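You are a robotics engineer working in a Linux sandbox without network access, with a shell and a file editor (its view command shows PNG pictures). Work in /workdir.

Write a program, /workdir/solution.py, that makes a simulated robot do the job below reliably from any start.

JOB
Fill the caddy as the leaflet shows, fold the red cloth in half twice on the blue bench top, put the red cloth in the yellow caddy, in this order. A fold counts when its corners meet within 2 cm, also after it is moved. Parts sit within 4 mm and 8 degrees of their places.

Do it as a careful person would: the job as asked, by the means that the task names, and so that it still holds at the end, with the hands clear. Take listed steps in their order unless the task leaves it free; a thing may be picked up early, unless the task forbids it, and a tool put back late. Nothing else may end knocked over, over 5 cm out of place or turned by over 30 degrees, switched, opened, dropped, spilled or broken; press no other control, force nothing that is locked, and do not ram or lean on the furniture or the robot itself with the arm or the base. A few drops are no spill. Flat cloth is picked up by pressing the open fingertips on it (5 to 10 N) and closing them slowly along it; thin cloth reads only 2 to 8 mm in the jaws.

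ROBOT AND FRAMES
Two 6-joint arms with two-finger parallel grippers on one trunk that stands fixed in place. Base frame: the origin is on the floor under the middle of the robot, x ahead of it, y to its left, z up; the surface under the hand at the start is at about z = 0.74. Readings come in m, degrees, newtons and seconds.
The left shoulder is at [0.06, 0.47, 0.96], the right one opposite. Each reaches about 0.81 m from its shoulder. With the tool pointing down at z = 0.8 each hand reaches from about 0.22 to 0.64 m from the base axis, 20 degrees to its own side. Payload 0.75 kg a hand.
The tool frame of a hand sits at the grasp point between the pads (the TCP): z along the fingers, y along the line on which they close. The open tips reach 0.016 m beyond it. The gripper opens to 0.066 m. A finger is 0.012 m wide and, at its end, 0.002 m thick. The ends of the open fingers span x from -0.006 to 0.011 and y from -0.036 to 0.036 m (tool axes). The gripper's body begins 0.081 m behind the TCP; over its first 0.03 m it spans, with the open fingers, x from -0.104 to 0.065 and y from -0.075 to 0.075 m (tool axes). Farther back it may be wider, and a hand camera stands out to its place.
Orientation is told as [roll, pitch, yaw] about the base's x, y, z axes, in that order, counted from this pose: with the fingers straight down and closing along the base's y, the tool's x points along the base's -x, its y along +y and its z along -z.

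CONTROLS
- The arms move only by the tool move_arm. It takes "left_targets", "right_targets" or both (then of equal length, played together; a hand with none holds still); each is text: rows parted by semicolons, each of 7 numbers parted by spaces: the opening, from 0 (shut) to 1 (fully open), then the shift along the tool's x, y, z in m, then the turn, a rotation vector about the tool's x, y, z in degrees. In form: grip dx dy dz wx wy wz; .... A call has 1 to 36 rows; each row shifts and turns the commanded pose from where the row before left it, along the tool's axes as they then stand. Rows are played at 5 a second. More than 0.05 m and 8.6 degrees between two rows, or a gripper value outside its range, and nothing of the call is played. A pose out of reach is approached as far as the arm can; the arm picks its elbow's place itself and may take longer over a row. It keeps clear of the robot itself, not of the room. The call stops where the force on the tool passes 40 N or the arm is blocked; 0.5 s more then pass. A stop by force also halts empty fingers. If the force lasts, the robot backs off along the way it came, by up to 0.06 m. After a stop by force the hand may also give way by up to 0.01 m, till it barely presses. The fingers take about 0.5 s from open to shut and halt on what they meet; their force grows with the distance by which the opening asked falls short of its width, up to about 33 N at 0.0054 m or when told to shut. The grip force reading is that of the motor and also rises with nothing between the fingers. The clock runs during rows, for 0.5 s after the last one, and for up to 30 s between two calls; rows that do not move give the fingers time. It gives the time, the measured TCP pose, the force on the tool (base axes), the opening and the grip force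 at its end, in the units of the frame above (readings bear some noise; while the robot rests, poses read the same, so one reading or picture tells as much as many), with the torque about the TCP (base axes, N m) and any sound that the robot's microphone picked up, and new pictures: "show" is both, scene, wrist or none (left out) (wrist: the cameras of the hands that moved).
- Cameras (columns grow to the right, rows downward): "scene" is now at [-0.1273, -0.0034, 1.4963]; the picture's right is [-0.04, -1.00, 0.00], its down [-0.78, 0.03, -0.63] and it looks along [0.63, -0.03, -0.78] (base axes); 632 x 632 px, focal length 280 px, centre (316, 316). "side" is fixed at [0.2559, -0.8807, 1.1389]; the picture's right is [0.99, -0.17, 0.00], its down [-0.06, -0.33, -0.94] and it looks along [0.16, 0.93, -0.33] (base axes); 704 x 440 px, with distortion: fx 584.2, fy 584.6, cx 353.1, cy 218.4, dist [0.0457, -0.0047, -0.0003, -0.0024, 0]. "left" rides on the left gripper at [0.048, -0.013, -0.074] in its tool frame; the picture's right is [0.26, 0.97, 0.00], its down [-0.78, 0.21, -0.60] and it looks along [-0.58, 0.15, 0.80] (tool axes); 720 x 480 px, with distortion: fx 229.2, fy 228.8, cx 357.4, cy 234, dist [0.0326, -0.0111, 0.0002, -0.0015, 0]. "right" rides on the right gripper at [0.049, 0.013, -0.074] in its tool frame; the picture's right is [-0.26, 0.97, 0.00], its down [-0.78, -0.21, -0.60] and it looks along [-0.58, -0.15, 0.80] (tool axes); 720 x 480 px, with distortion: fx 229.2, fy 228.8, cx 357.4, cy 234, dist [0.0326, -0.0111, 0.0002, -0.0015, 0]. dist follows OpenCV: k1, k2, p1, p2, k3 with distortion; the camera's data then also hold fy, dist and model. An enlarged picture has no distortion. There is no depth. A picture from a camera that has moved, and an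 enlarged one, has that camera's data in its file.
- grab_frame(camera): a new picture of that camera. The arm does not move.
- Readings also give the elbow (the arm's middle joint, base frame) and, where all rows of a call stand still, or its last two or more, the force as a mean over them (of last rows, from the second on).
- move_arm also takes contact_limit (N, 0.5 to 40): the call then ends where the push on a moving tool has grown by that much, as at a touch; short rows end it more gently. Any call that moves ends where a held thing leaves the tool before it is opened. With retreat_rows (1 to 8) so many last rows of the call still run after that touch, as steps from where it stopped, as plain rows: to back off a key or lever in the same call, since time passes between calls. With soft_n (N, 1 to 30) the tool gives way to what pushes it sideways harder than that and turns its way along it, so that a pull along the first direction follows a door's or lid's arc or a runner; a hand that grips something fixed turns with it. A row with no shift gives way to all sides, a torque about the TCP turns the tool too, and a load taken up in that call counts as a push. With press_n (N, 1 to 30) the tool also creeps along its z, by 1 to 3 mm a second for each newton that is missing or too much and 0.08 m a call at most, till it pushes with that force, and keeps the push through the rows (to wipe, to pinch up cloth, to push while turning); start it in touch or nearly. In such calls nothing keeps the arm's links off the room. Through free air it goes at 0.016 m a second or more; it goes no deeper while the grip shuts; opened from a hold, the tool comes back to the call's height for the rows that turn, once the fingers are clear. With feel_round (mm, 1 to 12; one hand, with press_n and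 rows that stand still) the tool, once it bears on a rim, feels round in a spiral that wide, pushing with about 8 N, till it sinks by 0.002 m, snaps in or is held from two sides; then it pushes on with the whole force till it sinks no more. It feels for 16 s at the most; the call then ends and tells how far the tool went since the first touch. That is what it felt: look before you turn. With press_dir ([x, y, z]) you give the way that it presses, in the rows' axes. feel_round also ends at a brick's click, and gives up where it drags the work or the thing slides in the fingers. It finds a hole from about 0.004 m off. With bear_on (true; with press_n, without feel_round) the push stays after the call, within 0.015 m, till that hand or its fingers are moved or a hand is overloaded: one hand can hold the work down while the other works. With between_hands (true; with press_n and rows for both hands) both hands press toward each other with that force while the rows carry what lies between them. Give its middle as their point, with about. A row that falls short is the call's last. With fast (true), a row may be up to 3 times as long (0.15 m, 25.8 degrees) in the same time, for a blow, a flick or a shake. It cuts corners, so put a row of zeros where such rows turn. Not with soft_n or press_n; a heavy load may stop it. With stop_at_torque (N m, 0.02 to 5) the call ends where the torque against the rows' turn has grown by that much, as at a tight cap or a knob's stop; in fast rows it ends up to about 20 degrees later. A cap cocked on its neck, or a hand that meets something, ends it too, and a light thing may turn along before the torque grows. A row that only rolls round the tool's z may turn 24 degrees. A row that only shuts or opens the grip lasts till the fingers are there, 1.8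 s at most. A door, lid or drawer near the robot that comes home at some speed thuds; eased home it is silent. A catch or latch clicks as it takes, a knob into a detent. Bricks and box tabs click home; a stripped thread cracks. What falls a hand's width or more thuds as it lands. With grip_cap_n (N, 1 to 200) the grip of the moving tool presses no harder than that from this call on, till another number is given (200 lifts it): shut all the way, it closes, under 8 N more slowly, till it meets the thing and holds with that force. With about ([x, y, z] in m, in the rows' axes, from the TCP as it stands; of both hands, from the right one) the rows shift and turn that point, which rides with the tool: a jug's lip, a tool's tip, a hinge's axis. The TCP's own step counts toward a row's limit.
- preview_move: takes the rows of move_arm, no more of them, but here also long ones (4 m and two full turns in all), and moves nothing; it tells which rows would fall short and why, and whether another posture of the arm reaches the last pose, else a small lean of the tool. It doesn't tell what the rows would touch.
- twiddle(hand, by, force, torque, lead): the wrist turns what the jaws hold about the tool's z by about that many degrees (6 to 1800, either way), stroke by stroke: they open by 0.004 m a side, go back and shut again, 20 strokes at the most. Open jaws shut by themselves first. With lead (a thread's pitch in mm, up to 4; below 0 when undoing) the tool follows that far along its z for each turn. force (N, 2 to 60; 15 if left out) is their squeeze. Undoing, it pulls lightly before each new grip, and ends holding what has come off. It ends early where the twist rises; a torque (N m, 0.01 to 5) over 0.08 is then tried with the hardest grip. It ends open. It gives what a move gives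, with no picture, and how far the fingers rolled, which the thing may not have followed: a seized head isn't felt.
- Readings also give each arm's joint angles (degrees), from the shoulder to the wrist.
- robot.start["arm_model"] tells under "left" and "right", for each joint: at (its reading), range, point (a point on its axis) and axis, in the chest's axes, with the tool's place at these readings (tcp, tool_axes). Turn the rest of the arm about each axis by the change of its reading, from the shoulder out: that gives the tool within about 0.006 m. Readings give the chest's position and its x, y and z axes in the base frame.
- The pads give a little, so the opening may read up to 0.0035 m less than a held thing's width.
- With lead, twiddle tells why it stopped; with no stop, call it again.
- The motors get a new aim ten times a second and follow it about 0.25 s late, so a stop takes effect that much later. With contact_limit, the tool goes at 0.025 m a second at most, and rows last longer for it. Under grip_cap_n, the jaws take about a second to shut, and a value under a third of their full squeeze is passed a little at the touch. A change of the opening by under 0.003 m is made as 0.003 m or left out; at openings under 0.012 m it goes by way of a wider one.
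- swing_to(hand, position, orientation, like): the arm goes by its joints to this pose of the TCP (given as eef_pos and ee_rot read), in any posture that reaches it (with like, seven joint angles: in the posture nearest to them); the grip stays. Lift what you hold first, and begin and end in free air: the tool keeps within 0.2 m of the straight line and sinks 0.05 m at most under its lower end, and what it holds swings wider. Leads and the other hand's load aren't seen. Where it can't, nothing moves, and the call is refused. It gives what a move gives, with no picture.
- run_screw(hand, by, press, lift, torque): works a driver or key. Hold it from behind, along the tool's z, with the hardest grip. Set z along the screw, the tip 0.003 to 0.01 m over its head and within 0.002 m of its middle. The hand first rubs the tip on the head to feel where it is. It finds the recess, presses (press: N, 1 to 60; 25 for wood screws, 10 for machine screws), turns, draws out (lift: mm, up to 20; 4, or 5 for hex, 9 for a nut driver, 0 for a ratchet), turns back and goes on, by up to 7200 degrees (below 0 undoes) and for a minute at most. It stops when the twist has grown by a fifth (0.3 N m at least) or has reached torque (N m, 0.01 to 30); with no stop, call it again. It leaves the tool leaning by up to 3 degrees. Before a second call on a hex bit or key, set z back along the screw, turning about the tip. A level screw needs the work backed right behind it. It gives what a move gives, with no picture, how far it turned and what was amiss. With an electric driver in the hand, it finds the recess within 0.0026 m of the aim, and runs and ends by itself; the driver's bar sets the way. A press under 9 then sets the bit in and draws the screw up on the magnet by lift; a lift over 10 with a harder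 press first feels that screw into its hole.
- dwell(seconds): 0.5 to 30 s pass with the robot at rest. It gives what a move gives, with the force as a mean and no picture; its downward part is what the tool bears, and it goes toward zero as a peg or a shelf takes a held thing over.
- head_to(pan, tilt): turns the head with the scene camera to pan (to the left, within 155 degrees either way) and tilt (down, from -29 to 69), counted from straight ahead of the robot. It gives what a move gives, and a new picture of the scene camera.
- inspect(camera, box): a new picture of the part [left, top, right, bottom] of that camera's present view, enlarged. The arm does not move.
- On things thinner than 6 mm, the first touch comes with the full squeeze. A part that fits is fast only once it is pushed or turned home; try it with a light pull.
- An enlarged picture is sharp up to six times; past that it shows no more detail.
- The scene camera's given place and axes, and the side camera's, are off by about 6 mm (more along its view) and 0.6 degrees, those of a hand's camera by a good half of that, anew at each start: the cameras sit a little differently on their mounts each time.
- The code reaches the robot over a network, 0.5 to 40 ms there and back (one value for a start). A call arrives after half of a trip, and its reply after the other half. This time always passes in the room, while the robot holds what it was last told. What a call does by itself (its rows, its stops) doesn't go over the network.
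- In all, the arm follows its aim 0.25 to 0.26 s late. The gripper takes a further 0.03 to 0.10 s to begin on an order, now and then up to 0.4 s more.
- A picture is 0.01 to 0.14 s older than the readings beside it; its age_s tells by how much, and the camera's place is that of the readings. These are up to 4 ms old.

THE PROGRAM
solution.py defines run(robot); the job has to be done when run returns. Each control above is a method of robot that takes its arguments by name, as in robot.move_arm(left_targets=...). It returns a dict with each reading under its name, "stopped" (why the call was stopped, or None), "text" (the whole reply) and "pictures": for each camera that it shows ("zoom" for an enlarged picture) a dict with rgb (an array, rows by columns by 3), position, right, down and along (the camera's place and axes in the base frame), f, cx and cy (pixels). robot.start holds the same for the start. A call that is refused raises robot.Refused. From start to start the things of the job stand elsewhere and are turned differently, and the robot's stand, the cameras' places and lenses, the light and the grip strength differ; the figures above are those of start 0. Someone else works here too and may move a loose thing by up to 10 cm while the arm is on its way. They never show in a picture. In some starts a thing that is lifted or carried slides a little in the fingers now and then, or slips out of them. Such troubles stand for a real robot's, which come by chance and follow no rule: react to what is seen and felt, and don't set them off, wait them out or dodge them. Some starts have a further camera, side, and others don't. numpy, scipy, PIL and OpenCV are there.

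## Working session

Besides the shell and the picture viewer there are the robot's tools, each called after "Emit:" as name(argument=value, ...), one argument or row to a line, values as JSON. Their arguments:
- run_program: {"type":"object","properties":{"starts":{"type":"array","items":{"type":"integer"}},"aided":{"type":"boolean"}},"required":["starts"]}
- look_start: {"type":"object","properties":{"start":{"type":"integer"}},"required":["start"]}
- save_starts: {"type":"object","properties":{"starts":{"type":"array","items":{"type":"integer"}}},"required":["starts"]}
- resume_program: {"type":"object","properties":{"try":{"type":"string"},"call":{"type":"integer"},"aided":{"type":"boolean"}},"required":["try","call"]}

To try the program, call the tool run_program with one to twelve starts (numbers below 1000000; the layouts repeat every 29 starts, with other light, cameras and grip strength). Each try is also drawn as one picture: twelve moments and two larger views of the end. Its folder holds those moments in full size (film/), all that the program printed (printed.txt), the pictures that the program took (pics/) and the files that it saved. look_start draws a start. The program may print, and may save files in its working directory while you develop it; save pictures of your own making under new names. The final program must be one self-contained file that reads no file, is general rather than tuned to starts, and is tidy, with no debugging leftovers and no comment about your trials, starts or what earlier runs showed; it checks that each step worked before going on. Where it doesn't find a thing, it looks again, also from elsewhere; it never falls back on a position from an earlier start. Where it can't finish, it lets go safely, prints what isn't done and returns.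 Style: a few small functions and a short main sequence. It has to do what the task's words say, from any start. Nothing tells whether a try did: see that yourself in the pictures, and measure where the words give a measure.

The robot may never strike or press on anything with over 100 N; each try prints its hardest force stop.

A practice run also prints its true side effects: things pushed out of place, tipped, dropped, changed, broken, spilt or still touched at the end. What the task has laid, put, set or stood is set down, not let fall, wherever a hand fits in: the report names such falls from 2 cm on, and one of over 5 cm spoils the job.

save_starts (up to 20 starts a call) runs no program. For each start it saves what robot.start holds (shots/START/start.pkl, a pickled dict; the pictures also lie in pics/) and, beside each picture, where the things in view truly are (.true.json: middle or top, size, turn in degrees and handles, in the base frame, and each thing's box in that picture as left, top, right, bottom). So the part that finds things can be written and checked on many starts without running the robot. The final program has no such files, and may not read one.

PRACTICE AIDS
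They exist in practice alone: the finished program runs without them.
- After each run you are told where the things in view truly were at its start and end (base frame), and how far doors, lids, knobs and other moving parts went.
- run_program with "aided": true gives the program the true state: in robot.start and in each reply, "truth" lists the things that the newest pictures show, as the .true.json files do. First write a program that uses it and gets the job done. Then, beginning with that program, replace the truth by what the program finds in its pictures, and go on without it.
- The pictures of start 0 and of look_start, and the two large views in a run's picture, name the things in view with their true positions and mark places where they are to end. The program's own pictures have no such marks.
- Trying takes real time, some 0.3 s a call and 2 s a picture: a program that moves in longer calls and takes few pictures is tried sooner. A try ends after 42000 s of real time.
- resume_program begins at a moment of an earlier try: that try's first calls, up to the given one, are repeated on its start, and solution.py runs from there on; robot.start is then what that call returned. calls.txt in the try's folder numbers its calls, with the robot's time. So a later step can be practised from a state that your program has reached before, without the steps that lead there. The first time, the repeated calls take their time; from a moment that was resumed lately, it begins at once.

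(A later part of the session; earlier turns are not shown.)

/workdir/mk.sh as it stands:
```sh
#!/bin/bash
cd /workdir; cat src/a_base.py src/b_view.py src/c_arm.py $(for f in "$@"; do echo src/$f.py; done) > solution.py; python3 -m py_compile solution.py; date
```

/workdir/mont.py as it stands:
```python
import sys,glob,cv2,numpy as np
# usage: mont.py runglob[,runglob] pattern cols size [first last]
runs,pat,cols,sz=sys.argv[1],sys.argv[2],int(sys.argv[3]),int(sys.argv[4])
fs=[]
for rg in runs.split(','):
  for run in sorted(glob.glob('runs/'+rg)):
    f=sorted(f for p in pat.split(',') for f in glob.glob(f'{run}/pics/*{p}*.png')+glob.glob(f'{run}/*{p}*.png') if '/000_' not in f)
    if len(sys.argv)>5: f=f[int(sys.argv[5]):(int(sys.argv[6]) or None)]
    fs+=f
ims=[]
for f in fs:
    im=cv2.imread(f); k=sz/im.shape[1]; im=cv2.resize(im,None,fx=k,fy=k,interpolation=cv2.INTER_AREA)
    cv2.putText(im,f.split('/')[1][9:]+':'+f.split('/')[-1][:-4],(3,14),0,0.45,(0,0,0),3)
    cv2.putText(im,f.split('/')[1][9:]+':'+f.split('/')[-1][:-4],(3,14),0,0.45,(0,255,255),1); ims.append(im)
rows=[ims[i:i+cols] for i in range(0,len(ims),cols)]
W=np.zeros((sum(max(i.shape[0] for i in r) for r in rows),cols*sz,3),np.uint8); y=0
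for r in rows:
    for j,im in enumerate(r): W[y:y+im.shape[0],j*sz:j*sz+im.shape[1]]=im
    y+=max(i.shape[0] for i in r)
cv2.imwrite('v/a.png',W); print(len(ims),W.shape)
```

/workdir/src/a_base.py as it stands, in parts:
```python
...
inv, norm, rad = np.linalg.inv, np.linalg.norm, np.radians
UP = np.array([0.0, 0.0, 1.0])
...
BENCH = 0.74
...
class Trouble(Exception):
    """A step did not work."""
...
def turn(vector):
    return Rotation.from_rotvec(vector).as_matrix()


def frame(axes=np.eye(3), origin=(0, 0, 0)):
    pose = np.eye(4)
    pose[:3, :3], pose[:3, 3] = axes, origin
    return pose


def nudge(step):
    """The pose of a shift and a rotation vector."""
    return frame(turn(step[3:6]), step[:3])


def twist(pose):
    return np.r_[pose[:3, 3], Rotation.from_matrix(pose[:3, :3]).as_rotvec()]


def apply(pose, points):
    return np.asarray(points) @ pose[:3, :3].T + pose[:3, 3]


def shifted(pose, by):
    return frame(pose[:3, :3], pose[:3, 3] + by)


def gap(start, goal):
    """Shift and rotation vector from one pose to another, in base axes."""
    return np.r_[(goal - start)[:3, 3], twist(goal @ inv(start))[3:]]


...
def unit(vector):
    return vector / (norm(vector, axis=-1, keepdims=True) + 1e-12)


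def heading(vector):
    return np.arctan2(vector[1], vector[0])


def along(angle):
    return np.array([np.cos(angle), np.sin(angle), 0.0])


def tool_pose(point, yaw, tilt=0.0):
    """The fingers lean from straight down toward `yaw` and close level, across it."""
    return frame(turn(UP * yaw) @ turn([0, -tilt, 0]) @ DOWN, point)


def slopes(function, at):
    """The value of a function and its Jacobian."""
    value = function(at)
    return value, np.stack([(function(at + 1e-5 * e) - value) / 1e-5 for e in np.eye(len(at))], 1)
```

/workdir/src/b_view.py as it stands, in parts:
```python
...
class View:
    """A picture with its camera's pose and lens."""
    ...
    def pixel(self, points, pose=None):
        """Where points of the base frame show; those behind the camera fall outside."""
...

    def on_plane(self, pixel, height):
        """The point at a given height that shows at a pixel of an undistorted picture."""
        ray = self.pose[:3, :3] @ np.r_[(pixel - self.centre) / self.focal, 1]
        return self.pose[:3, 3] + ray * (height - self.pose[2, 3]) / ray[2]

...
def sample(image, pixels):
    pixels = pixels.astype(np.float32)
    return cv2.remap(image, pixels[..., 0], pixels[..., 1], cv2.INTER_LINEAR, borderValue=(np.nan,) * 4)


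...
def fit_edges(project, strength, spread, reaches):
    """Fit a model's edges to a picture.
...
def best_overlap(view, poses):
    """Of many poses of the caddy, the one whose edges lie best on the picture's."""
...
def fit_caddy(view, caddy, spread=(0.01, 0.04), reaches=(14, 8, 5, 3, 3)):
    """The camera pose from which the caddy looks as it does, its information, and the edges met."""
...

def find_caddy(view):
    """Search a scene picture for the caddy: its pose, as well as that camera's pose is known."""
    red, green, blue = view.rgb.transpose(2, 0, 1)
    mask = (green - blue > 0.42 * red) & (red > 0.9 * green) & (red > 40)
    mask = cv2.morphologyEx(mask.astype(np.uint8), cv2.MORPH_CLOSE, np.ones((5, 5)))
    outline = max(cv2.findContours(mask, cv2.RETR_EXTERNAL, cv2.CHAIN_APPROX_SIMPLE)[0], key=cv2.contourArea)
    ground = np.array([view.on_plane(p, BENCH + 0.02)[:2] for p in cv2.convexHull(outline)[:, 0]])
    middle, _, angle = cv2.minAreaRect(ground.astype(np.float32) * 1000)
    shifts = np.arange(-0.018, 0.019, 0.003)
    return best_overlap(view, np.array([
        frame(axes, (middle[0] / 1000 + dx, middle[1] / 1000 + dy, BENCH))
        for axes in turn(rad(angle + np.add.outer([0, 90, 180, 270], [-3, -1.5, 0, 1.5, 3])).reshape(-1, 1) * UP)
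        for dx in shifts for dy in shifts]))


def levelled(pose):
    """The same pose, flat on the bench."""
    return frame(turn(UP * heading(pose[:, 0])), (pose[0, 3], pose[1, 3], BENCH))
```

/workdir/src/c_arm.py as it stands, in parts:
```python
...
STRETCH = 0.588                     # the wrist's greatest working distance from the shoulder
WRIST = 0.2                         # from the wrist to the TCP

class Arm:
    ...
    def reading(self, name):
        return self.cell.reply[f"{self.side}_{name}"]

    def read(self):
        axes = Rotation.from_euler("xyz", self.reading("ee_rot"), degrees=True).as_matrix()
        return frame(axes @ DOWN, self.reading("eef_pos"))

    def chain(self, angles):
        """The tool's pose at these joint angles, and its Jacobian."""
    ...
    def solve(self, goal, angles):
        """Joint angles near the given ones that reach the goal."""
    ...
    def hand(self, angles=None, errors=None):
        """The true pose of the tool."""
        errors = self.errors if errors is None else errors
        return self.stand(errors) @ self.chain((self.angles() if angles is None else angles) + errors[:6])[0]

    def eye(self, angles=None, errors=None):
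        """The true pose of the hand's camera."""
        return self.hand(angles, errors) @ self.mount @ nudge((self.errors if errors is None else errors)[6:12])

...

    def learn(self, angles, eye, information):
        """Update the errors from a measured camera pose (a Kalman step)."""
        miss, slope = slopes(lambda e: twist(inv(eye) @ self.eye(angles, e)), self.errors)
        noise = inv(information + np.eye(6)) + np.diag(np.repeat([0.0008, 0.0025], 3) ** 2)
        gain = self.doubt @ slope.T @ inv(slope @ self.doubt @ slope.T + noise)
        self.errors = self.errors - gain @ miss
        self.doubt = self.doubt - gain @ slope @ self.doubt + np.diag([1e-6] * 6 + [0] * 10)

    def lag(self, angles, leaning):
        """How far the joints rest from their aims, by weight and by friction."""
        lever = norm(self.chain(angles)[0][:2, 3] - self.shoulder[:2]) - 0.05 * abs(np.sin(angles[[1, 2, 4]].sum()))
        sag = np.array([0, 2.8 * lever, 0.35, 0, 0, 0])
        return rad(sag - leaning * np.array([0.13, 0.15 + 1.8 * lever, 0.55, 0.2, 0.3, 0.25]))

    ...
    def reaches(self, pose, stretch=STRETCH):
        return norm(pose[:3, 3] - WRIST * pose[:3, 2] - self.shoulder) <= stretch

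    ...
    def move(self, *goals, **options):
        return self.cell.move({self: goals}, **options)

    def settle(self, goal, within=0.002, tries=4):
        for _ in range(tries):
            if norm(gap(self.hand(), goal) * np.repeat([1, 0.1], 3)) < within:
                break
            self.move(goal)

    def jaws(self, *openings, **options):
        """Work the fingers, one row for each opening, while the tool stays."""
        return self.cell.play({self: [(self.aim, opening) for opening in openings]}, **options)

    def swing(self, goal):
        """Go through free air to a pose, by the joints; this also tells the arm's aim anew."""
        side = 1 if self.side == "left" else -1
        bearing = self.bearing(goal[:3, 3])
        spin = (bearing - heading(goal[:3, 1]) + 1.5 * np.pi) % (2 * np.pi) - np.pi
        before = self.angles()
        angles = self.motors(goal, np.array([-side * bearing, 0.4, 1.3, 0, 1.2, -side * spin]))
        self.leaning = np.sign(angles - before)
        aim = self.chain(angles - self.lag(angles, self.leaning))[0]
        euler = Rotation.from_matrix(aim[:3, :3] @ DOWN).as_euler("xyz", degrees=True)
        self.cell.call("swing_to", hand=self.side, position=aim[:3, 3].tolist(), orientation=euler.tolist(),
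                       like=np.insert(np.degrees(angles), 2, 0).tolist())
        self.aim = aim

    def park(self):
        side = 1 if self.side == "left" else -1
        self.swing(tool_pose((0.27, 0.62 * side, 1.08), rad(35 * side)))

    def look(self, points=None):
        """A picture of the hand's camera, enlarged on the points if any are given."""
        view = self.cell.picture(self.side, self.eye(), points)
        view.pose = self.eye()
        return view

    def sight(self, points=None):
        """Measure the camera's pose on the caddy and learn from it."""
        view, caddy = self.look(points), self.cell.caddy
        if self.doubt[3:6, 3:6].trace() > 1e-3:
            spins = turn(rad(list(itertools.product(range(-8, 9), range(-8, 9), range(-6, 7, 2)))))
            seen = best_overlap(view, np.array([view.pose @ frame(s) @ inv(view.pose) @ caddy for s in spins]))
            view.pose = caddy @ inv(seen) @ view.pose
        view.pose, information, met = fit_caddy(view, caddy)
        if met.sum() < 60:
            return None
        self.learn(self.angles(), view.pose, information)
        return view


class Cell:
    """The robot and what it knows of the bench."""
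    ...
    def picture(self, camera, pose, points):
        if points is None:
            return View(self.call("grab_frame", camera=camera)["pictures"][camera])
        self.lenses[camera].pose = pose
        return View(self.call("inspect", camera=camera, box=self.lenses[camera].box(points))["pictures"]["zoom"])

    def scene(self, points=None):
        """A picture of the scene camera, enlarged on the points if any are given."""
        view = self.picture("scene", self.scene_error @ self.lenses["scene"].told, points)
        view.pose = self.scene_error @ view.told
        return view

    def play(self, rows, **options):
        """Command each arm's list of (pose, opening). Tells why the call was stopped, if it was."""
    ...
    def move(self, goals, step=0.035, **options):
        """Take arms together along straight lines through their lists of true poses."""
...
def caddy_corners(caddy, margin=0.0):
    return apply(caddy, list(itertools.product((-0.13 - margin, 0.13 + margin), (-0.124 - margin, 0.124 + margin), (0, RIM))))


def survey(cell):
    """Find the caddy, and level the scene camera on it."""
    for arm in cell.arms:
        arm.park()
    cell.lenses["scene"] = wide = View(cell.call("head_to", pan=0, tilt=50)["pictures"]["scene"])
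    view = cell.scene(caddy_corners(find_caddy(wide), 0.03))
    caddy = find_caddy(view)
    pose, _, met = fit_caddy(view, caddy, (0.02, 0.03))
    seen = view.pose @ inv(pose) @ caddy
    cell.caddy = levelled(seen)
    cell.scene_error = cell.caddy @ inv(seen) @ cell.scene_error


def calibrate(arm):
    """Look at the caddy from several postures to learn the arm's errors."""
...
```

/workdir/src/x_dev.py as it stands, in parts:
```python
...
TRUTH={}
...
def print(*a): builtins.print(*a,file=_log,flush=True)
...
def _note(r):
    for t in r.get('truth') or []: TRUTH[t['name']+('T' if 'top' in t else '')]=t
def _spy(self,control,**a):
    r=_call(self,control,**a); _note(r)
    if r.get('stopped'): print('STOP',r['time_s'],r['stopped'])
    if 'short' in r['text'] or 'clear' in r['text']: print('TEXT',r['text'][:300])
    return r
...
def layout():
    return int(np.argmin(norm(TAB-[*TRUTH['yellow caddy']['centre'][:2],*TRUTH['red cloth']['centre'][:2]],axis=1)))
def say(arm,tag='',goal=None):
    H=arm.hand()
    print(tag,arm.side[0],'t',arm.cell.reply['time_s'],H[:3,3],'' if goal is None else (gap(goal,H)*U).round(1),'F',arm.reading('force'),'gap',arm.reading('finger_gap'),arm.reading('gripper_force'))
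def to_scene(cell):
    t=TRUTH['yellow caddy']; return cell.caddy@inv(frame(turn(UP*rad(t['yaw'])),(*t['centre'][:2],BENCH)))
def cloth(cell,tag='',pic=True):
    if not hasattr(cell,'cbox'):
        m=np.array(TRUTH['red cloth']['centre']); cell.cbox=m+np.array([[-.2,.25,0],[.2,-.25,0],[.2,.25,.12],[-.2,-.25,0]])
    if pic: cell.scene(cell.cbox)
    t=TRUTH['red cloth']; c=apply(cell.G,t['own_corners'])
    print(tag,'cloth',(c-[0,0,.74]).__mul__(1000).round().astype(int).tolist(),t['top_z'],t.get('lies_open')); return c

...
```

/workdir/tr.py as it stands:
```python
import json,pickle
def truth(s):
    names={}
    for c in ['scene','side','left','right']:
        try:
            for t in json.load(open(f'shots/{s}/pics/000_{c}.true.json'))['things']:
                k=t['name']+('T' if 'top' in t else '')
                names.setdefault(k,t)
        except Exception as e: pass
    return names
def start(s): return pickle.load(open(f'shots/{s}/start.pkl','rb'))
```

```bash
cd /workdir && tail -n 30 runs/010_*/log.txt | cut -c1-170; python3 mont.py '010_*' zoom 6 300 -6 0
```

```text
==> runs/010_start16/log.txt <==
 cloth [[237, 315, 1], [221, -68, 2], [518, -89, 1], [535, 292, 1]] 0.743 1.0
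shut l t 38.6 [0.384 0.25  0.757] [ 1.5 -0.8  1.3 -0.5 -0.4  0.1] F [-4.3, 3.6, 12.8] gap 0.0021 25.4
shut r t 44.2 [ 0.38  -0.021  0.76 ] [ 6.3  8.   3.4  1.8 -1.1 -0.5] F [-4.6, -7.8, 10.2] gap 0.0021 24.7
up cloth [[434, 311, 87], [446, -54, 35], [450, -72, 37], [478, 263, 41]] 0.926 0.21
[0.0021, 0.0021]
down cloth [[341, 322, 1], [430, -48, 1], [430, -67, 1], [428, 281, 1]] 0.769 0.48
end cloth [[335, 325, 1], [432, -45, 1], [433, -64, 1], [425, 288, 1]] 0.772 0.5
shut l t 77.3 [0.345 0.123 0.759] [ 5.7 -8.1  2.6 -1.2 -1.4 -0.1] F [-2.5, 3.7, 10.9] gap 0.0032 12.5
up cloth [[314, 95, 12], [374, 101, 28], [375, 84, 15], [382, 123, 34]] 0.971 0.13
[0.0032]
down cloth [[316, 127, 1], [374, 128, 1], [376, 101, 1], [395, 158, 1]] 0.785 0.23
end cloth [[317, 127, 1], [377, 134, 1], [383, 108, 1], [396, 164, 1]] 0.783 0.24

==> runs/010_start21/log.txt <==
left_torque: [0.14, -0.12, 0.02]
left_finger_gap: 0.0198
left_gripper_force: 0.1
left_joint angles: [-36.1, -18.6, 0.0, 105.6, 1.0, 91.2, -1.8]
left_e
shut r t 65.5 [0.322 0.096 0.756] [ 3.2  1.9  3.5  0.7 -0.3 -0.1] F [-2.3, -16.2, 6.5] gap 0.0659 0.0
up cloth [[418, 267, 1], [320, -36, 2], [440, -108, 1], [422, 267, 2]] 0.766 0.54
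[0.0]
TEXT time_s: 73.4
left_eef_pos: [0.2774, 0.6246, 1.0806]
left_ee_rot: [-0.9, -2.0, 34.3]
left_force: [2.7, 1.5, -2.0]
left_torque: [0.09, -0.05, -0.01]
left_finger_gap: 0.0198
left_gripper_force: 0.1
left_joint angles: [-36.1, -18.7, 0.0, 105.5, 1.0, 91.3, -1.8]
left_elbow: [0.028, 0.447, 1.2631]
right_e
down cloth [[418, 267, 1], [320, -36, 2], [440, -108, 1], [422, 267, 2]] 0.762 0.54
TEXT time_s: 75.7
left_eef_pos: [0.2774, 0.6246, 1.0808]
left_ee_rot: [-0.9, -2.1, 34.3]
left_force: [2.8, 2.4, 0.2]
left_torque: [0.06, -0.09, 0.02]
left_finger_gap: 0.0198
left_gripper_force: 0.1
left_joint angles: [-36.1, -18.7, 0.0, 105.5, 1.0, 91.3, -1.8]
left_elbow: [0.0279, 0.4458, 1.2629]
right_e
end cloth [[418, 267, 1], [320, -36, 2], [440, -108, 1], [422, 267, 2]] 0.761 0.54

==> runs/010_start7/log.txt <==
left_finger_gap: 0.0
left_gripper_force: 18.8
left_joint angles: [57.4, 19.6, 0.0, 134.0, -52.1, 20.8, 16.2]
left_elbow: [0.1441, 0.3379, 1.223]
left hand 
down cloth [[276, 252, 1], [276, -131, 2], [569, -139, 1], [572, 241, 1]] 0.744 1.0
TEXT time_s: 60.0
left_eef_pos: [0.2863, 0.2215, 0.7684]
left_ee_rot: [20.8, -1.8, -88.8]
left_force: [15.8, -8.2, -9.1]
left_torque: [-0.03, 0.55, 0.2]
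left_finger_gap: 0.0201
left_gripper_force: 0.2
left_joint angles: [57.6, 19.3, 0.0, 134.2, -51.5, 21.7, 16.6]
left_elbow: [0.143, 0.339, 1.2229]
left h
end cloth [[275, 251, 1], [272, -131, 2], [570, -141, 1], [571, 241, 1]] 0.743 1.0
shut r t 82.1 [0.35  0.062 0.755] [ 4.6  5.2  0.4  1.4 -1.2  0.1] F [-2.9, -8.2, 11.1] gap 0.0015 0.7
tion.py", line 458, in move
    return self.play({arm: [(aim, arm.grip) for aim in arm.aims(path)] for arm, path in paths.items()}, **options)
                                                       ~~~~~~~~^^^^^^
  File "solution.py", line 339, in aims
    ahead = self.motors(pose, angles)
  File "solution.py", line 306, in motors
    return self.solve(inv(self.stand(self.errors)) @ goal, near + self.errors[:6]) - self.errors[:6]
           ~~~~~~~~~~^^^^^^^^^^^^^^^^^^^^^^^^^^^^^^^^^^^^^^^^^^^^^^^^^^^^^^^^^^^^^
  File "solution.py", line 287, in solve
    raise Trouble(f"the {self.side} hand can't reach {goal[:3, 3].round(2)}")
<run_path>.Trouble: the right hand can't reach [0.35 0.09 0.96]


==> runs/010_start9/log.txt <==
 cloth [[1194, -113, 1], [811, -136, 2], [821, -435, 1], [1202, -412, 1]] 0.742 1.0
Traceback (most recent call last):
  File "solution.py", line 525, in run
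    try: f(robot)
         ~^^^^^^^
  File "solution.py", line 563, in run
    H=pinch(cell,{L:at_tip(B,hx-np.pi/2,fit_tilt(L,[B+shift+UP*.17],hx-np.pi/2)),R:at_tip(A,hx+np.pi/2,fit_tilt(R,[A+shift+UP*.17],hx+np.pi/2))},op)
                                        ~~~~~~~~^^^^^^^^^^^^^^^^^^^^^^^^^^^^^^^
  File "solution.py", line 532, in fit_tilt
    return next(t for t in rad(np.arange(lo,70,2)) if all(arm.reaches(at_tip(p,yaw,t),.58) for p in pts))
StopIteration

23 (1200, 1800, 3)
```

```bash
cd /workdir && grep -E "^(shut|STOP|up|down|end|\[0)" runs/010_start7/log.txt runs/010_start21/log.txt -h| cut -c1-150; grep -h -A8 "^left_elbow" runs/010_start7/log.txt | grep -v -E "^(left|right)_|^TEXT|^--" | head -5; python3 - <<'E'
s=open('/workdir/src/x_dev.py').read()
s=s.replace("if 'short' in r['text'] or 'clear' in r['text']: print('TEXT',r['text'][:300])","extra=[l for l in r['text'].split('\\n') if not l.startswith(('left_','right_','time_s','chest','head pan','truth')) and l.strip()]\n    if extra and control in ('move_arm','swing_to'): print('TEXT',r.get('time_s'),' | '.join(extra)[:260])")
open('/workdir/src/x_dev.py','w').write(s)
E
python3 mont.py '010_start16,010_start21' zoom 6 280 -6 0
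```

```text
shut l t 40.4 [0.399 0.211 0.762] [  9.6 -11.    6.   -2.2  -2.3  -0.4] F [-5.7, 6.0, 12.7] gap 0.0 18.4
shut r t 49.9 [ 0.402 -0.103  0.755] [ 5.8  2.7 -1.4  1.4 -1.7  0.2] F [-2.8, -2.0, 11.4] gap 0.0015 2.4
up cloth [[276, 252, 1], [276, -131, 2], [569, -139, 1], [572, 241, 1]] 0.744 1.0
[0.0, 0.0007]
down cloth [[276, 252, 1], [276, -131, 2], [569, -139, 1], [572, 241, 1]] 0.744 1.0
end cloth [[275, 251, 1], [272, -131, 2], [570, -141, 1], [571, 241, 1]] 0.743 1.0
shut r t 82.1 [0.35  0.062 0.755] [ 4.6  5.2  0.4  1.4 -1.2  0.1] F [-2.9, -8.2, 11.1] gap 0.0015 0.7
shut l t 36.9 [0.362 0.241 0.758] [-0.4 -0.6  2.4 -0.4 -0.1  0.5] F [-0.8, 1.4, 13.1] gap 0.0026 28.0
shut r t 41.9 [ 0.39  -0.084  0.754] [ 0.9  1.  -2.4  0.5 -0.3 -0.1] F [-2.0, -1.4, 9.2] gap 0.0022 27.1
up cloth [[435, 270, 40], [450, -67, 59], [474, -113, 50], [452, 265, 41]] 0.925 0.14
[0.0026, 0.0022]
down cloth [[418, 267, 1], [325, -37, 1], [437, -111, 1], [422, 267, 2]] 0.766 0.51
end cloth [[418, 267, 1], [320, -36, 2], [440, -108, 1], [422, 267, 2]] 0.766 0.54
shut r t 65.5 [0.322 0.096 0.756] [ 3.2  1.9  3.5  0.7 -0.3 -0.1] F [-2.3, -16.2, 6.5] gap 0.0659 0.0
up cloth [[418, 267, 1], [320, -36, 2], [440, -108, 1], [422, 267, 2]] 0.766 0.54
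[0.0]
down cloth [[418, 267, 1], [320, -36, 2], [440, -108, 1], [422, 267, 2]] 0.762 0.54
end cloth [[418, 267, 1], [320, -36, 2], [440, -108, 1], [422, 267, 2]] 0.761 0.54
left hand 
down cloth [[276, 252, 1], [276, -131, 2], [569, -139, 1], [572, 241, 1]] 0.744 1.0
left h
end cloth [[275, 251, 1], [272, -131, 2], [570, -141, 1], [571, 241, 1]] 0.743 1.0
shut r t 82.1 [0.35  0.062 0.755] [ 4.6  5.2  0.4  1.4 -1.2  0.1] F [-2.9, -8.2, 11.1] gap 0.0015 0.7
12 (560, 1680, 3)
```

View /workdir/v/a.png

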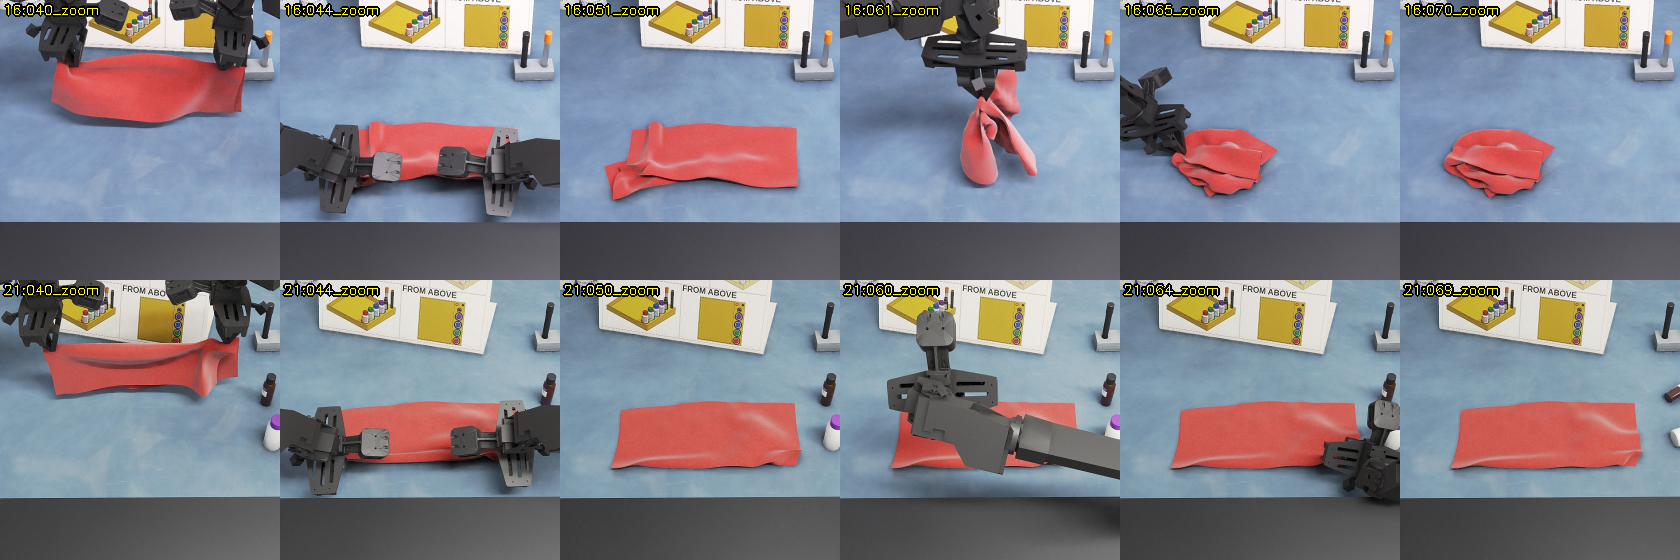

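```bash
cd /workdir && ls runs/010_start16/pics | grep side; python3 - <<'E'
import cv2,glob,numpy as np
fs=sorted(glob.glob('runs/010_start16/pics/*side*.png'))[1:]+sorted(glob.glob('runs/010_start21/pics/*side*.png'))[1:2]
ims=[cv2.resize(cv2.imread(f)[20:330,200:600],None,fx=1.3,fy=1.3) for f in fs]
cv2.imwrite('v/a.png',np.hstack(ims))
E
ls runs/010_start21; tail -3 runs/010_start21/printed.txt | cut -c1-300
```

```text
000_side.json
000_side.png
041_side.json
041_side.png
062_side.json
062_side.png
calls.txt
film
film.png
log.txt
pics
printed.txt
solution.py
```

View /workdir/v/a.png

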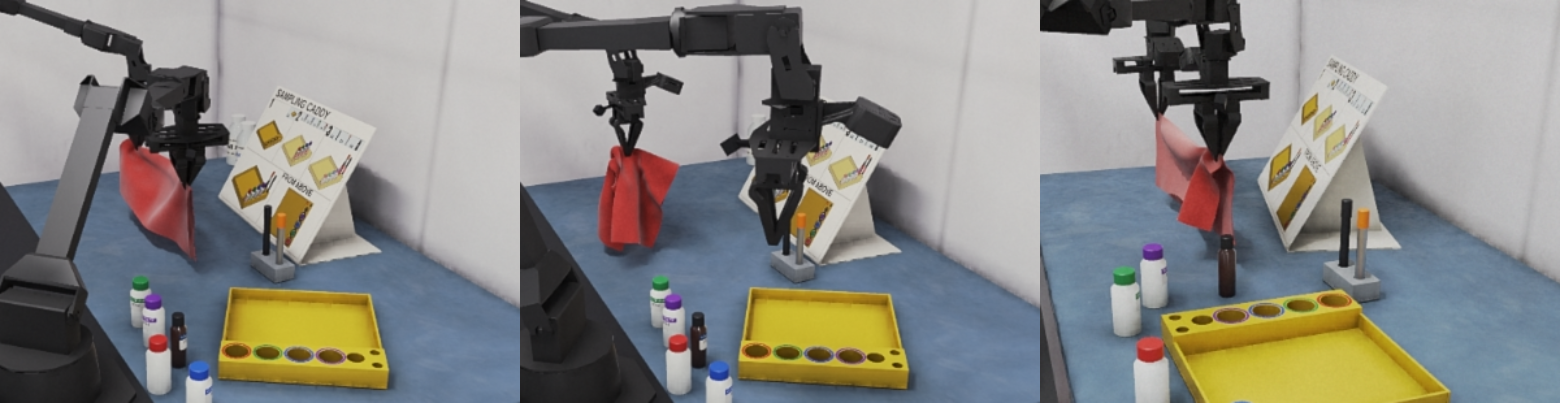

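```bash
cd /workdir && ls runs/010_start9/pics | head -12 | tr '\n' ' '; cat runs/010_start9/pics/005_zoom.json | head -c 400; python3 - <<'E'
import cv2,numpy as np,glob
f=sorted(glob.glob('runs/010_start9/pics/00[3-5]_*.png'))
cv2.imwrite('v/a.png',np.hstack([cv2.resize(cv2.imread(x),(480,480)) for x in f]))
E
```

```text
000_left.json 000_left.png 000_right.json 000_right.png 000_scene.json 000_scene.png 000_side.json 000_side.png 003_scene.json 003_scene.png 004_zoom.json 004_zoom.png cat: runs/010_start9/pics/005_zoom.json: No such file or directory
```

View /workdir/v/a.png

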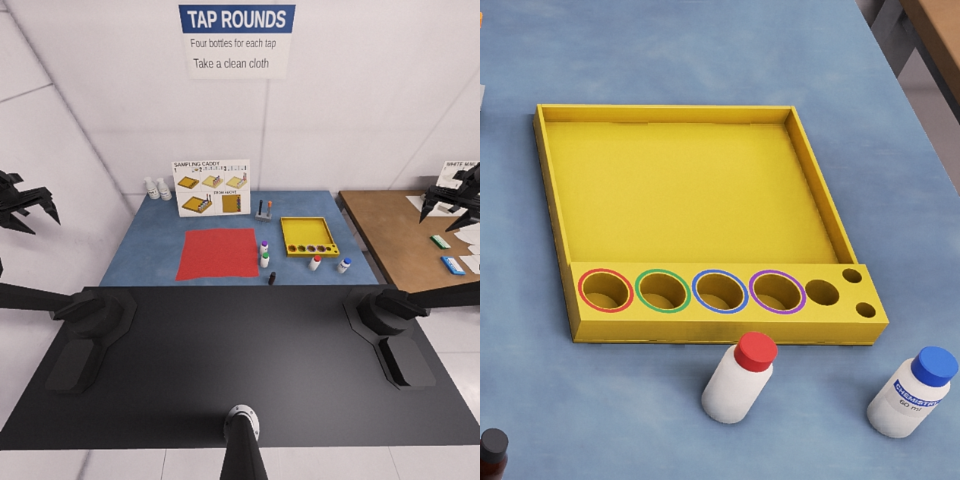

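```bash
cd /workdir && python3 - <<'E'
s=open('src/b_view.py').read()
i=s.index('def find_caddy(view):'); j=s.index('def levelled')
s=s[:i]+'''def find_caddy(view):
    """Search a scene picture for the caddy: its pose, and how many of its edges were met."""
    red, green, blue = view.rgb.transpose(2, 0, 1)
    outline = view.outline((green - blue > 0.42 * red) & (red > 0.9 * green) & (red > 40), BENCH + 0.02)
    (x, y), _, angle = cv2.minAreaRect(outline[:, :2].astype(np.float32))
    shifts, fits = np.arange(-0.021, 0.022, 0.003), []
    for quarter in (0, 90, 180, 270):
        caddy = best_overlap(view, np.array([
            frame(turn(UP * rad(angle + quarter + off)), (x + dx, y + dy, BENCH))
            for off in (-3, -1.5, 0, 1.5, 3) for dx in shifts for dy in shifts]))
        pose, _, met = fit_caddy(view, caddy, (0.02, 0.03))
        fits.append((view.pose @ inv(pose) @ caddy, met.sum()))
    return max(fits, key=lambda fit: fit[1])


'''+s[j:]
i=s.index('    def on_plane'); j=s.index('    def box')
s=s[:i]+'''    def on_plane(self, pixels, height):
        """The points at a given height that show at pixels of an undistorted picture."""
        flat = (pixels - self.centre) / self.focal
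        rays = np.insert(flat, 2, 1, axis=-1) @ self.pose[:3, :3].T
        return self.pose[:3, 3] + rays * (height - self.pose[2, 3]) / rays[..., 2:]

    def outline(self, mask, height):
        """The outline of the mask's largest patch, taken to lie at a given height."""
        mask = cv2.morphologyEx(mask.astype(np.uint8), cv2.MORPH_CLOSE, np.ones((3, 3)))
        patches = cv2.findContours(mask, cv2.RETR_EXTERNAL, cv2.CHAIN_APPROX_NONE)[0]
        if not patches:
            raise Trouble("nothing of that colour is in view")
        return self.on_plane(max(patches, key=cv2.contourArea)[:, 0], height)

'''+s[j:]
s+='''# ---------------------------------------------------------------- the cloth

def redness(rgb):
    """About 0.6 on the cloth; below 0.2 on the bench, the caddy and wood."""
    red, green, blue = np.moveaxis(rgb, -1, 0)
    return (red - green - np.abs(green - blue)) / (red + 20)


def cloth_outline(view, height=BENCH + 0.002):
    return view.outline(redness(view.rgb) > 0.2, height)


def corners_of(outline):
    """An outline's four corners: near left, near right, far right, far left."""
    angle = rad((cv2.minAreaRect(outline[:, :2].astype(np.float32))[2] + 45) % 90 - 45)
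    return np.array([outline[np.argmax(outline @ along(angle + way))] for way in rad([135, 225, 315, 45])])


def fit_outline(view, outline, spread=(0.008, 0.015), reaches=(24, 12, 6, 4)):
    """The camera pose from which the cloth's outline looks as it does, its information, and the edges met."""
    red, edges = redness(view.rgb), np.stack([outline[:-12:8], outline[12::8]])

    def strength(pixels):
        rows = sample(red, pixels)
        return (rows[:, :-4] - rows[:, 4:]) / 0.1 * (sample(view.rgb.max(2), pixels)[:, 4:] > 70)

    x, information, met = fit_edges(lambda x: view.pixel(edges, view.pose @ nudge(x)),
                                    strength, np.repeat(spread, 3), reaches)
    return view.pose @ nudge(x), information, met


'''
open('src/b_view.py','w').write(s)
s=open('src/c_arm.py').read()
i=s.index('    view = cell.scene(caddy_corners(find_caddy(wide)'); j=s.index('    cell.caddy = levelled(seen)')
s=s[:i]+'''    seen, met = find_caddy(cell.scene(caddy_corners(find_caddy(wide)[0], 0.04)))
'''+s[j:]
open('src/c_arm.py','w').write(s)
E
cat > lib.py <<'E'
import sys,pickle,glob,json,time
sys.path.insert(0,'/workdir')
exec(open('/workdir/src/a_base.py').read()+open('/workdir/src/b_view.py').read())
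from tr import *
np.set_printoptions(precision=2,suppress=True,linewidth=170)
def load(png):
    p=json.load(open(png[:-4]+'.json')); p={k:(np.array(v) if isinstance(v,list) else v) for k,v in p.items()}
    p['rgb']=cv2.imread(png)[...,::-1]; return p
E
cat > /tmp/t2.py <<'E'
exec(open('/workdir/lib.py').read())
print(json.load(open('runs/010_start9/pics/004_zoom.json')))
for s in (9,1,2,3,4,6,8,13,15,17,21,23,28):
    T=truth(s); t0=time.time()
    d=pickle.load(open(f'runs/004_start{s}/d.pkl','rb')) if s!=9 else {'caddy':load('runs/010_start9/pics/004_zoom.png')}
    c=np.array(T['yellow caddy']['centre']); yaw=T['yellow caddy']['yaw']
    seen,met=find_caddy(View(d['caddy'])); C=levelled(seen); E=C@inv(seen)
    G=C@inv(frame(turn(UP*rad(yaw)),(*c[:2],BENCH)))
    print(s,met,np.r_[(C[:2,3]-c[:2])*1e3,(np.degrees(heading(C[:,0]))-yaw+180)%360-180].round(1),end=' ')
    if s!=9:
        v=View(d['cloth']); v.pose=E@v.told
        o=cloth_outline(v); k=corners_of(o)
        print(((k-apply(G,T['red cloth']['own_corners']))*1e3)[:,:2].round().astype(int).tolist(),'%.1f'%(time.time()-t0),end='')
    print()
E
python3 /tmp/t2.py
```

```text
{'position': [-0.1263, 0.0, 1.4976], 'right': [0.0004, -1.0, 0.0], 'down': [-0.7659, -0.0003, -0.6429], 'along': [0.6429, 0.0002, -0.7659], 'f': 1411.4, 'cx': -244.5, 'cy': 316.0, 'age_s': 0.049}
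9 212 [13.7  1.3  0.3] 
1 195 [ -7.7 -10.   -0.3] [[9, 0], [2, 2], [1, 0], [4, -2]] 0.6
2 209 [ -3.9 -11.3  -0.6] [[-6, -6], [-2, -2], [-5, 1], [-7, -4]] 0.6
3 201 [ -2.8 -13.5  -0.1] [[4, -1], [1, 2], [0, 0], [3, -3]] 0.6
4 197 [ 6.4 12.1 -0.1] [[0, -2], [1, 1], [-2, 1], [0, -2]] 0.6
6 230 [8.4 8.4 0.7] [[2, 0], [2, 1], [0, 0], [2, -2]] 0.6
8 214 [-7.3  2.2 -0.2] [[-3, -3], [-2, 1], [-1, 1], [-4, -2]] 0.6
13 220 [1.9 4.  0.5] [[0, -1], [-1, 3], [-1, 4], [-1, -2]] 0.6
15 259 [-3.3 -4.4 -0.7] [[-5, -2], [-2, -1], [-3, 4], [-7, 0]] 0.6
17 273 [ 5.9 -5.1 -0.1] [[-1, -1], [0, 0], [-1, 0], [-1, -2]] 0.6
21 231 [ 5.8 -3.6  0.2] [[10, -2], [1, 0], [-2, 0], [-2, -2]] 0.6
23 231 [10.6 12.1 -0.2] [[0, -4], [0, 2], [-1, 1], [1, -2]] 0.6
28 219 [ -3.9 -15.6  -0.5] [[1, -1], [0, 2], [-2, 2], [-1, -2]] 0.6
```

```bash
cd /workdir && python3 - <<'E'
s=open('src/c_arm.py').read()
s=s.replace('''WRIST = 0.2 ''','''STIFFNESS = np.array([43, 150, 130, 10, 37, 10])   # of the joints, N m per radian
TIP = frame(origin=(0.0025, 0, 0.016))              # between the fingertips
WRIST = 0.2 ''')
i=s.index('    def learn('); j=s.index('    def lag(')
s=s[:i]+'''    def learn(self, mismatch, noise):
        """Update the errors so that a measurement's mismatch shrinks (a Kalman step)."""
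        miss, slope = slopes(mismatch, self.errors)
        gain = self.doubt @ slope.T @ inv(slope @ self.doubt @ slope.T + noise)
        self.errors = self.errors - gain @ miss
        self.doubt = self.doubt - gain @ slope @ self.doubt + np.diag([1e-6] * 6 + [0] * 10)

    def learn_eye(self, eye, information):
        angles = self.angles()
        self.learn(lambda errors: twist(inv(eye) @ self.eye(angles, errors)),
                   inv(information + np.eye(6)) + np.diag(np.repeat([0.0008, 0.0025], 3) ** 2))

'''+s[j:]
s=s.replace("self.learn(self.angles(), view.pose, information)","self.learn_eye(view.pose, information)")
s=s.replace('''    def swing(self, goal):''','''    def press(self, pose, newtons):
        """Bear down on a surface with the fingertips of a pose, learning its height. Gives the aim without the push."""
        for attempt in range(5):
            self.settle(shifted(pose, UP * 0.012), 0.003)
            self.move(pose, step=0.004)
            light, angles = self.aim, self.angles()
            give = self.chain(angles)[1][2] * newtons / STIFFNESS
            self.cell.play({self: [(self.chain(self.solve(light, angles) - give * share)[0], self.grip)
                                   for share in (0.4, 0.7, 1, 1)]})
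            angles, before = self.angles(), self.hand()
            self.learn(lambda errors: ((self.hand(angles, errors) - pose) @ TIP)[2:3, 3], [[0.001 ** 2]])
            if abs(before[2, 3] - pose[2, 3]) < 0.0025:
                return light
            self.cell.play({self: [(light, self.grip)]})
        raise Trouble(f"the {self.side} hand doesn't find the bench")

    def swing(self, goal):''')
open('src/c_arm.py','w').write(s)
E
cat > src/x_cloth.py <<'E'
def at_tip(point,yaw,tilt=0): return tool_pose(point,yaw,tilt)@inv(TIP)
def fit_tilt(arm,pts,yaw,lo=0):
    return next(t for t in rad(np.arange(lo,70,2)) if all(arm.reaches(at_tip(p,yaw,t),.58) for p in pts))
def see(cell,tag=''):
    m=np.array(TRUTH['red cloth']['centre'])
    if not hasattr(cell,'cbox'): cell.cbox=m+np.array([[-.2,.25,0],[.2,-.25,0],[.2,.25,.12],[-.2,-.25,0]])
    o=cloth_outline(cell.scene(cell.cbox)); cloth(cell,tag,False); return o
def sight_cloth(arm,o):
    v=arm.look(); before=arm.hand()
    pose,info,met=fit_outline(v,o)
    arm.learn_eye(pose,info); print('sight',arm.side,met.sum(),len(met),(gap(before,arm.hand())*U).round(1))
def pinch(cell,poses,o,op=1.0,n=6,steps=6):
    for a,P in poses.items():
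        a.swing(shifted(P,UP*.14)); a.jaws(1)
        if o is not None: sight_cloth(a,o)
        a.jaws(op)
    light={}
    for a,P in poses.items(): light[a]=a.press(P,n); say(a,'press',P)
    cell.play({a:[(a.aim,g) for g in np.linspace(op,0,steps+1)[1:]] for a in poses})
    for a,P in poses.items(): say(a,'shut',P)
    cell.play({a:[(light[a],0)] for a in poses})
def rolled(P,d,u=None,roll=0):
    T=P@TIP
    return frame((np.eye(3) if u is None else turn(np.cross(UP,u)*roll))@T[:3,:3],T[:3,3]+d)@inv(TIP)
def release(cell,path,u):
    cell.play({a:[(a.aim,.15),(a.aim,.3)] for a in path})
    cell.move({a:[shifted(p[-1],u*.02+UP*.02),shifted(p[-1],u*.02+UP*.12)] for a,p in path.items()},step=.02)
    for a in path: a.park()
def fold1(cell,op,inset,pull,x0=.47,x1=.29,hang=.135):
    L,R=cell.arms; o=see(cell); c=corners_of(o); c[:,2]=BENCH+.001
    X=unit(c[3]+c[2]-c[0]-c[1]); Y=np.cross(UP,X); hx=heading(X)
    A=(c[1]+c[2])/2+Y*inset; B=(c[0]+c[3])/2-Y*inset; M=(A+B)/2; shift=X*(x0-M[0])
    H={L:at_tip(B,hx-np.pi/2,fit_tilt(L,[B+shift+UP*.17],hx-np.pi/2)),R:at_tip(A,hx+np.pi/2,fit_tilt(R,[A+shift+UP*.17],hx+np.pi/2))}
    pinch(cell,H,o,op)
    H={L:shifted(H[L],Y*pull/2),R:shifted(H[R],-Y*pull/2)}
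    cell.move({a:[rolled(P,UP*.02),rolled(P,UP*.17),rolled(P,UP*.17+shift)] for a,P in H.items()},step=.02)
    cloth(cell,'up'); print([a.reading('finger_gap') for a in H],norm((L.hand()@TIP-R.hand()@TIP)[:3,3])-norm(A-B))
    path={a:[rolled(P,shift-X*(x0-x1)*s+UP*h,-X,rad(15)*s) for s,h in ((0,hang),(.2,hang-.012),(.4,hang*.72),(.6,hang*.48),(.8,hang*.25),(1,.008))] for a,P in H.items()}
    cell.move(path,step=.02)
    release(cell,path,-X)
    return see(cell,'fold1')
def begin(robot,arms=(0,1)):
    cell=Cell(robot); _note(robot.start); k=layout(); survey(cell); cell.G=to_scene(cell)
    for i in arms: calibrate(cell.arms[i]); cell.arms[i].park()
    return cell,k
E
cat > src/e7.py <<'E'
def test(cell,a,g,yaw,op=1,n=8):
    P=at_tip(np.r_[g[:2],BENCH+.002],yaw,fit_tilt(a,[g],yaw)); pinch(cell,{a:P},None,op,n)
    a.move(shifted(P,UP*.06),step=.02); a.look(); cloth(cell,'lifted',False); print(a.reading('finger_gap'))
    a.move(shifted(P,UP*.006),step=.02); a.jaws(.3,.6,op); a.move(shifted(P,UP*.1)); a.park()
@guarded
def run(robot):
    cell,k=begin(robot); L,R=cell.arms
    o=fold1(cell,*{16:(.7,.02,.01),12:(1,.02,.01),19:(.6,.012,.004),22:(.7,.03,.02)}[k])
    c=corners_of(o); Y=unit(c[3]-c[2]); X=np.cross(Y,UP); hx=heading(X)
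    if k in (16,12):
        test(cell,L,c[3]-Y*.045-X*.015,hx)
        test(cell,R,c[2]+Y*.018-X*.018,hx+rad(135))
    else:
        test(cell,L,c[3]-Y*.015-X*.015,hx+rad(45))
        test(cell,R,c[2]+Y*.02-X*.02,hx+rad(90))
    see(cell)
E
./mk.sh x_dev x_cloth e7
```

```text
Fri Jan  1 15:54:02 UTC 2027
```

Emit:
run_program(
  starts=[16,12,19,22],
  aided=true,
)

```text
start 16: the program ran to its end; ended at 117 s after 77 calls; force stops 0; side effects: none; picture: runs/011_start16/film.png
truly, at the start (base frame, m): red capped bottle middle [0.245, -0.377, 0.782], turned -179.0 degrees; green capped bottle middle [0.29, -0.186, 0.782], turned -55.0 degrees; blue capped bottle middle [0.268, -0.467, 0.782], turned 67.0 degrees; purple capped bottle middle [0.285, -0.256, 0.782], turned -70.0 degrees; small spirit bottle middle [0.296, -0.33, 0.785], turned 51.0 degrees; thermometer case middle [0.594, -0.124, 0.807], turned -88.0 degrees; black labelling marker middle [0.593, -0.076, 0.807], turned -88.0 degrees; red cloth middle [0.383, 0.118, 0.741], its own corners [[0.239, 0.324, 0.741], [0.221, -0.058, 0.742], [0.518, -0.081, 0.741], [0.537, 0.3, 0.741]], 100% lying open; blue bench top top [0.56, 0.005, 0.74], turned -90.0 degrees; yellow caddy top [0.521, -0.32, 0.745], turned -121.0 degrees; yellow caddy middle [0.507, -0.344, 0.757], turned -121.0 degrees; pen stand middle [0.593, -0.1, 0.755], turned -88.0 degrees; leaflet middle [0.765, 0.106, 0.873], turned -94.0 degrees
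truly, at the end (base frame, m): red capped bottle middle [0.245, -0.377, 0.782], turned -179.0 degrees; green capped bottle middle [0.29, -0.186, 0.782], turned -55.0 degrees; blue capped bottle middle [0.268, -0.467, 0.782], turned 67.0 degrees; purple capped bottle middle [0.285, -0.256, 0.782], turned -70.0 degrees; small spirit bottle middle [0.296, -0.33, 0.785], turned 51.0 degrees; thermometer case middle [0.594, -0.124, 0.807], turned -88.0 degrees; black labelling marker middle [0.593, -0.076, 0.807], turned -88.0 degrees; red cloth middle [0.366, 0.135, 0.744], its own corners [[0.454, 0.324, 0.741], [0.415, -0.044, 0.741], [0.419, -0.052, 0.742], [0.449, 0.264, 0.741]], 52% lying open; blue bench top top [0.56, 0.005, 0.74], turned -90.0 degrees; yellow caddy top [0.521, -0.32, 0.745], turned -121.0 degrees

start 12: the program ran to its end; ended at 111 s after 82 calls; force stops 0; side effects: none; picture: runs/011_start12/film.png
truly, at the start (base frame, m): red capped bottle middle [0.269, -0.446, 0.782], turned -63.0 degrees; green capped bottle middle [0.274, -0.356, 0.782], turned -107.0 degrees; blue capped bottle middle [0.263, -0.554, 0.782], turned -49.0 degrees; purple capped bottle middle [0.42, -0.227, 0.782], turned 9.0 degrees; small spirit bottle middle [0.35, -0.222, 0.785], turned 122.0 degrees; thermometer case middle [0.643, -0.229, 0.807], turned -94.0 degrees; black labelling marker middle [0.646, -0.181, 0.807], turned -94.0 degrees; red cloth middle [0.415, 0.072, 0.741], its own corners [[0.259, 0.269, 0.741], [0.263, -0.113, 0.742], [0.562, -0.119, 0.741], [0.558, 0.263, 0.741]], 100% lying open; blue bench top top [0.56, -0.095, 0.74], turned -90.0 degrees; yellow caddy top [0.467, -0.477, 0.745], turned 75.0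 degrees; yellow caddy middle [0.474, -0.45, 0.757], turned 75.0 degrees; leaflet middle [0.682, 0.089, 0.873], turned -89.0 degrees; pen stand middle [0.645, -0.205, 0.755], turned -94.0 degrees
truly, at the end (base frame, m): red capped bottle middle [0.269, -0.446, 0.782], turned -63.0 degrees; green capped bottle middle [0.274, -0.356, 0.782], turned -107.0 degrees; blue capped bottle middle [0.263, -0.554, 0.782], turned -49.0 degrees; purple capped bottle middle [0.42, -0.227, 0.782], turned 9.0 degrees; small spirit bottle middle [0.35, -0.222, 0.785], turned 122.0 degrees; thermometer case middle [0.643, -0.229, 0.807], turned -94.0 degrees; black labelling marker middle [0.646, -0.181, 0.807], turned -94.0 degrees; red cloth middle [0.351, 0.087, 0.743], its own corners [[0.427, 0.281, 0.741], [0.406, -0.094, 0.741], [0.407, -0.107, 0.741], [0.43, 0.23, 0.742]], 53% lying open; blue bench top top [0.56, -0.095, 0.74], turned -90.0 degrees; yellow caddy top [0.467, -0.477, 0.745], turned 75.0 degrees; yellow caddy middle [0.474, -0.45, 0.757], turned 75.0 degrees

start 19: the program ran to its end; ended at 111 s after 84 calls; force stops 0; side effects: none; picture: runs/011_start19/film.png
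truly, at the start (base frame, m): red capped bottle middle [0.289, -0.35, 0.782], turned 92.0 degrees; green capped bottle middle [0.371, -0.133, 0.782], turned 115.0 degrees; blue capped bottle middle [0.24, -0.276, 0.782], turned -91.0 degrees; purple capped bottle middle [0.265, -0.432, 0.782], turned -9.0 degrees; small spirit bottle middle [0.232, -0.227, 0.785], turned -100.0 degrees; thermometer case middle [0.604, -0.099, 0.807], turned -100.0 degrees; black labelling marker middle [0.612, -0.052, 0.807], turned -100.0 degrees; red cloth middle [0.418, 0.088, 0.741], its own corners [[0.254, 0.279, 0.741], [0.274, -0.103, 0.742], [0.573, -0.097, 0.741], [0.553, 0.285, 0.741]], 100% lying open; blue bench top top [0.56, 0.005, 0.74], turned -90.0 degrees; yellow caddy top [0.509, -0.32, 0.745], turned -172.0 degrees; yellow caddy middle [0.481, -0.324, 0.757], turned -172.0 degrees; pen stand middle [0.608, -0.076, 0.755], turned -100.0 degrees; leaflet middle [0.769, 0.062, 0.873], turned -94.0 degrees
truly, at the end (base frame, m): red capped bottle middle [0.289, -0.35, 0.782], turned 92.0 degrees; green capped bottle middle [0.371, -0.133, 0.782], turned 113.0 degrees; blue capped bottle middle [0.24, -0.276, 0.782], turned -91.0 degrees; purple capped bottle middle [0.265, -0.432, 0.782], turned -9.0 degrees; small spirit bottle middle [0.232, -0.227, 0.785], turned -100.0 degrees; thermometer case middle [0.604, -0.099, 0.807], turned -100.0 degrees; black labelling marker middle [0.612, -0.052, 0.807], turned -100.0 degrees; red cloth middle [0.354, 0.114, 0.743], its own corners [[0.392, 0.316, 0.741], [0.444, -0.054, 0.741], [0.446, -0.064, 0.742], [0.403, 0.298, 0.742]], 53% lying open; blue bench top top [0.56, 0.005, 0.74], turned -90.0 degrees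; yellow caddy top [0.509, -0.32, 0.745], turned -172.0 degrees

start 22: the program ran to its end; ended at 118 s after 95 calls; force stops 0; side effects: none; picture: runs/011_start22/film.png
truly, at the start (base frame, m): red capped bottle middle [0.297, -0.306, 0.782], turned -107.0 degrees; green capped bottle middle [0.274, -0.135, 0.782], turned -90.0 degrees; blue capped bottle middle [0.319, -0.209, 0.782], turned -173.0 degrees; purple capped bottle middle [0.34, -0.522, 0.782], turned 178.0 degrees; small spirit bottle middle [0.29, -0.4, 0.785], turned 161.0 degrees; thermometer case middle [0.663, -0.127, 0.807], turned -81.0 degrees; black labelling marker middle [0.655, -0.08, 0.807], turned -81.0 degrees; red cloth middle [0.388, 0.114, 0.741], its own corners [[0.209, 0.29, 0.741], [0.261, -0.089, 0.742], [0.558, -0.057, 0.741], [0.506, 0.321, 0.741]], 100% lying open; blue bench top top [0.56, 0.005, 0.74], turned -90.0 degrees; yellow caddy top [0.554, -0.321, 0.745], turned 172.0 degrees; yellow caddy middle [0.526, -0.317, 0.757], turned 172.0 degrees; pen stand middle [0.659, -0.104, 0.755], turned -81.0 degrees; leaflet middle [0.727, 0.201, 0.873], turned -99.0 degrees
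truly, at the end (base frame, m): red capped bottle middle [0.297, -0.306, 0.782], turned -107.0 degrees; green capped bottle middle [0.262, -0.143, 0.782], turned -90.0 degrees; blue capped bottle middle [0.319, -0.209, 0.782], turned -173.0 degrees; purple capped bottle middle [0.34, -0.522, 0.782], turned 178.0 degrees; small spirit bottle middle [0.29, -0.4, 0.785], turned 161.0 degrees; thermometer case middle [0.663, -0.127, 0.807], turned -81.0 degrees; black labelling marker middle [0.655, -0.08, 0.807], turned -81.0 degrees; red cloth middle [0.346, 0.126, 0.744], its own corners [[0.354, 0.328, 0.741], [0.446, -0.037, 0.741], [0.453, -0.042, 0.743], [0.362, 0.318, 0.742]], 50% lying open; blue bench top top [0.56, 0.005, 0.74], turned -90.0 degrees; yellow caddy top [0.554, -0.321, 0.745], turned 172.0 degrees
```

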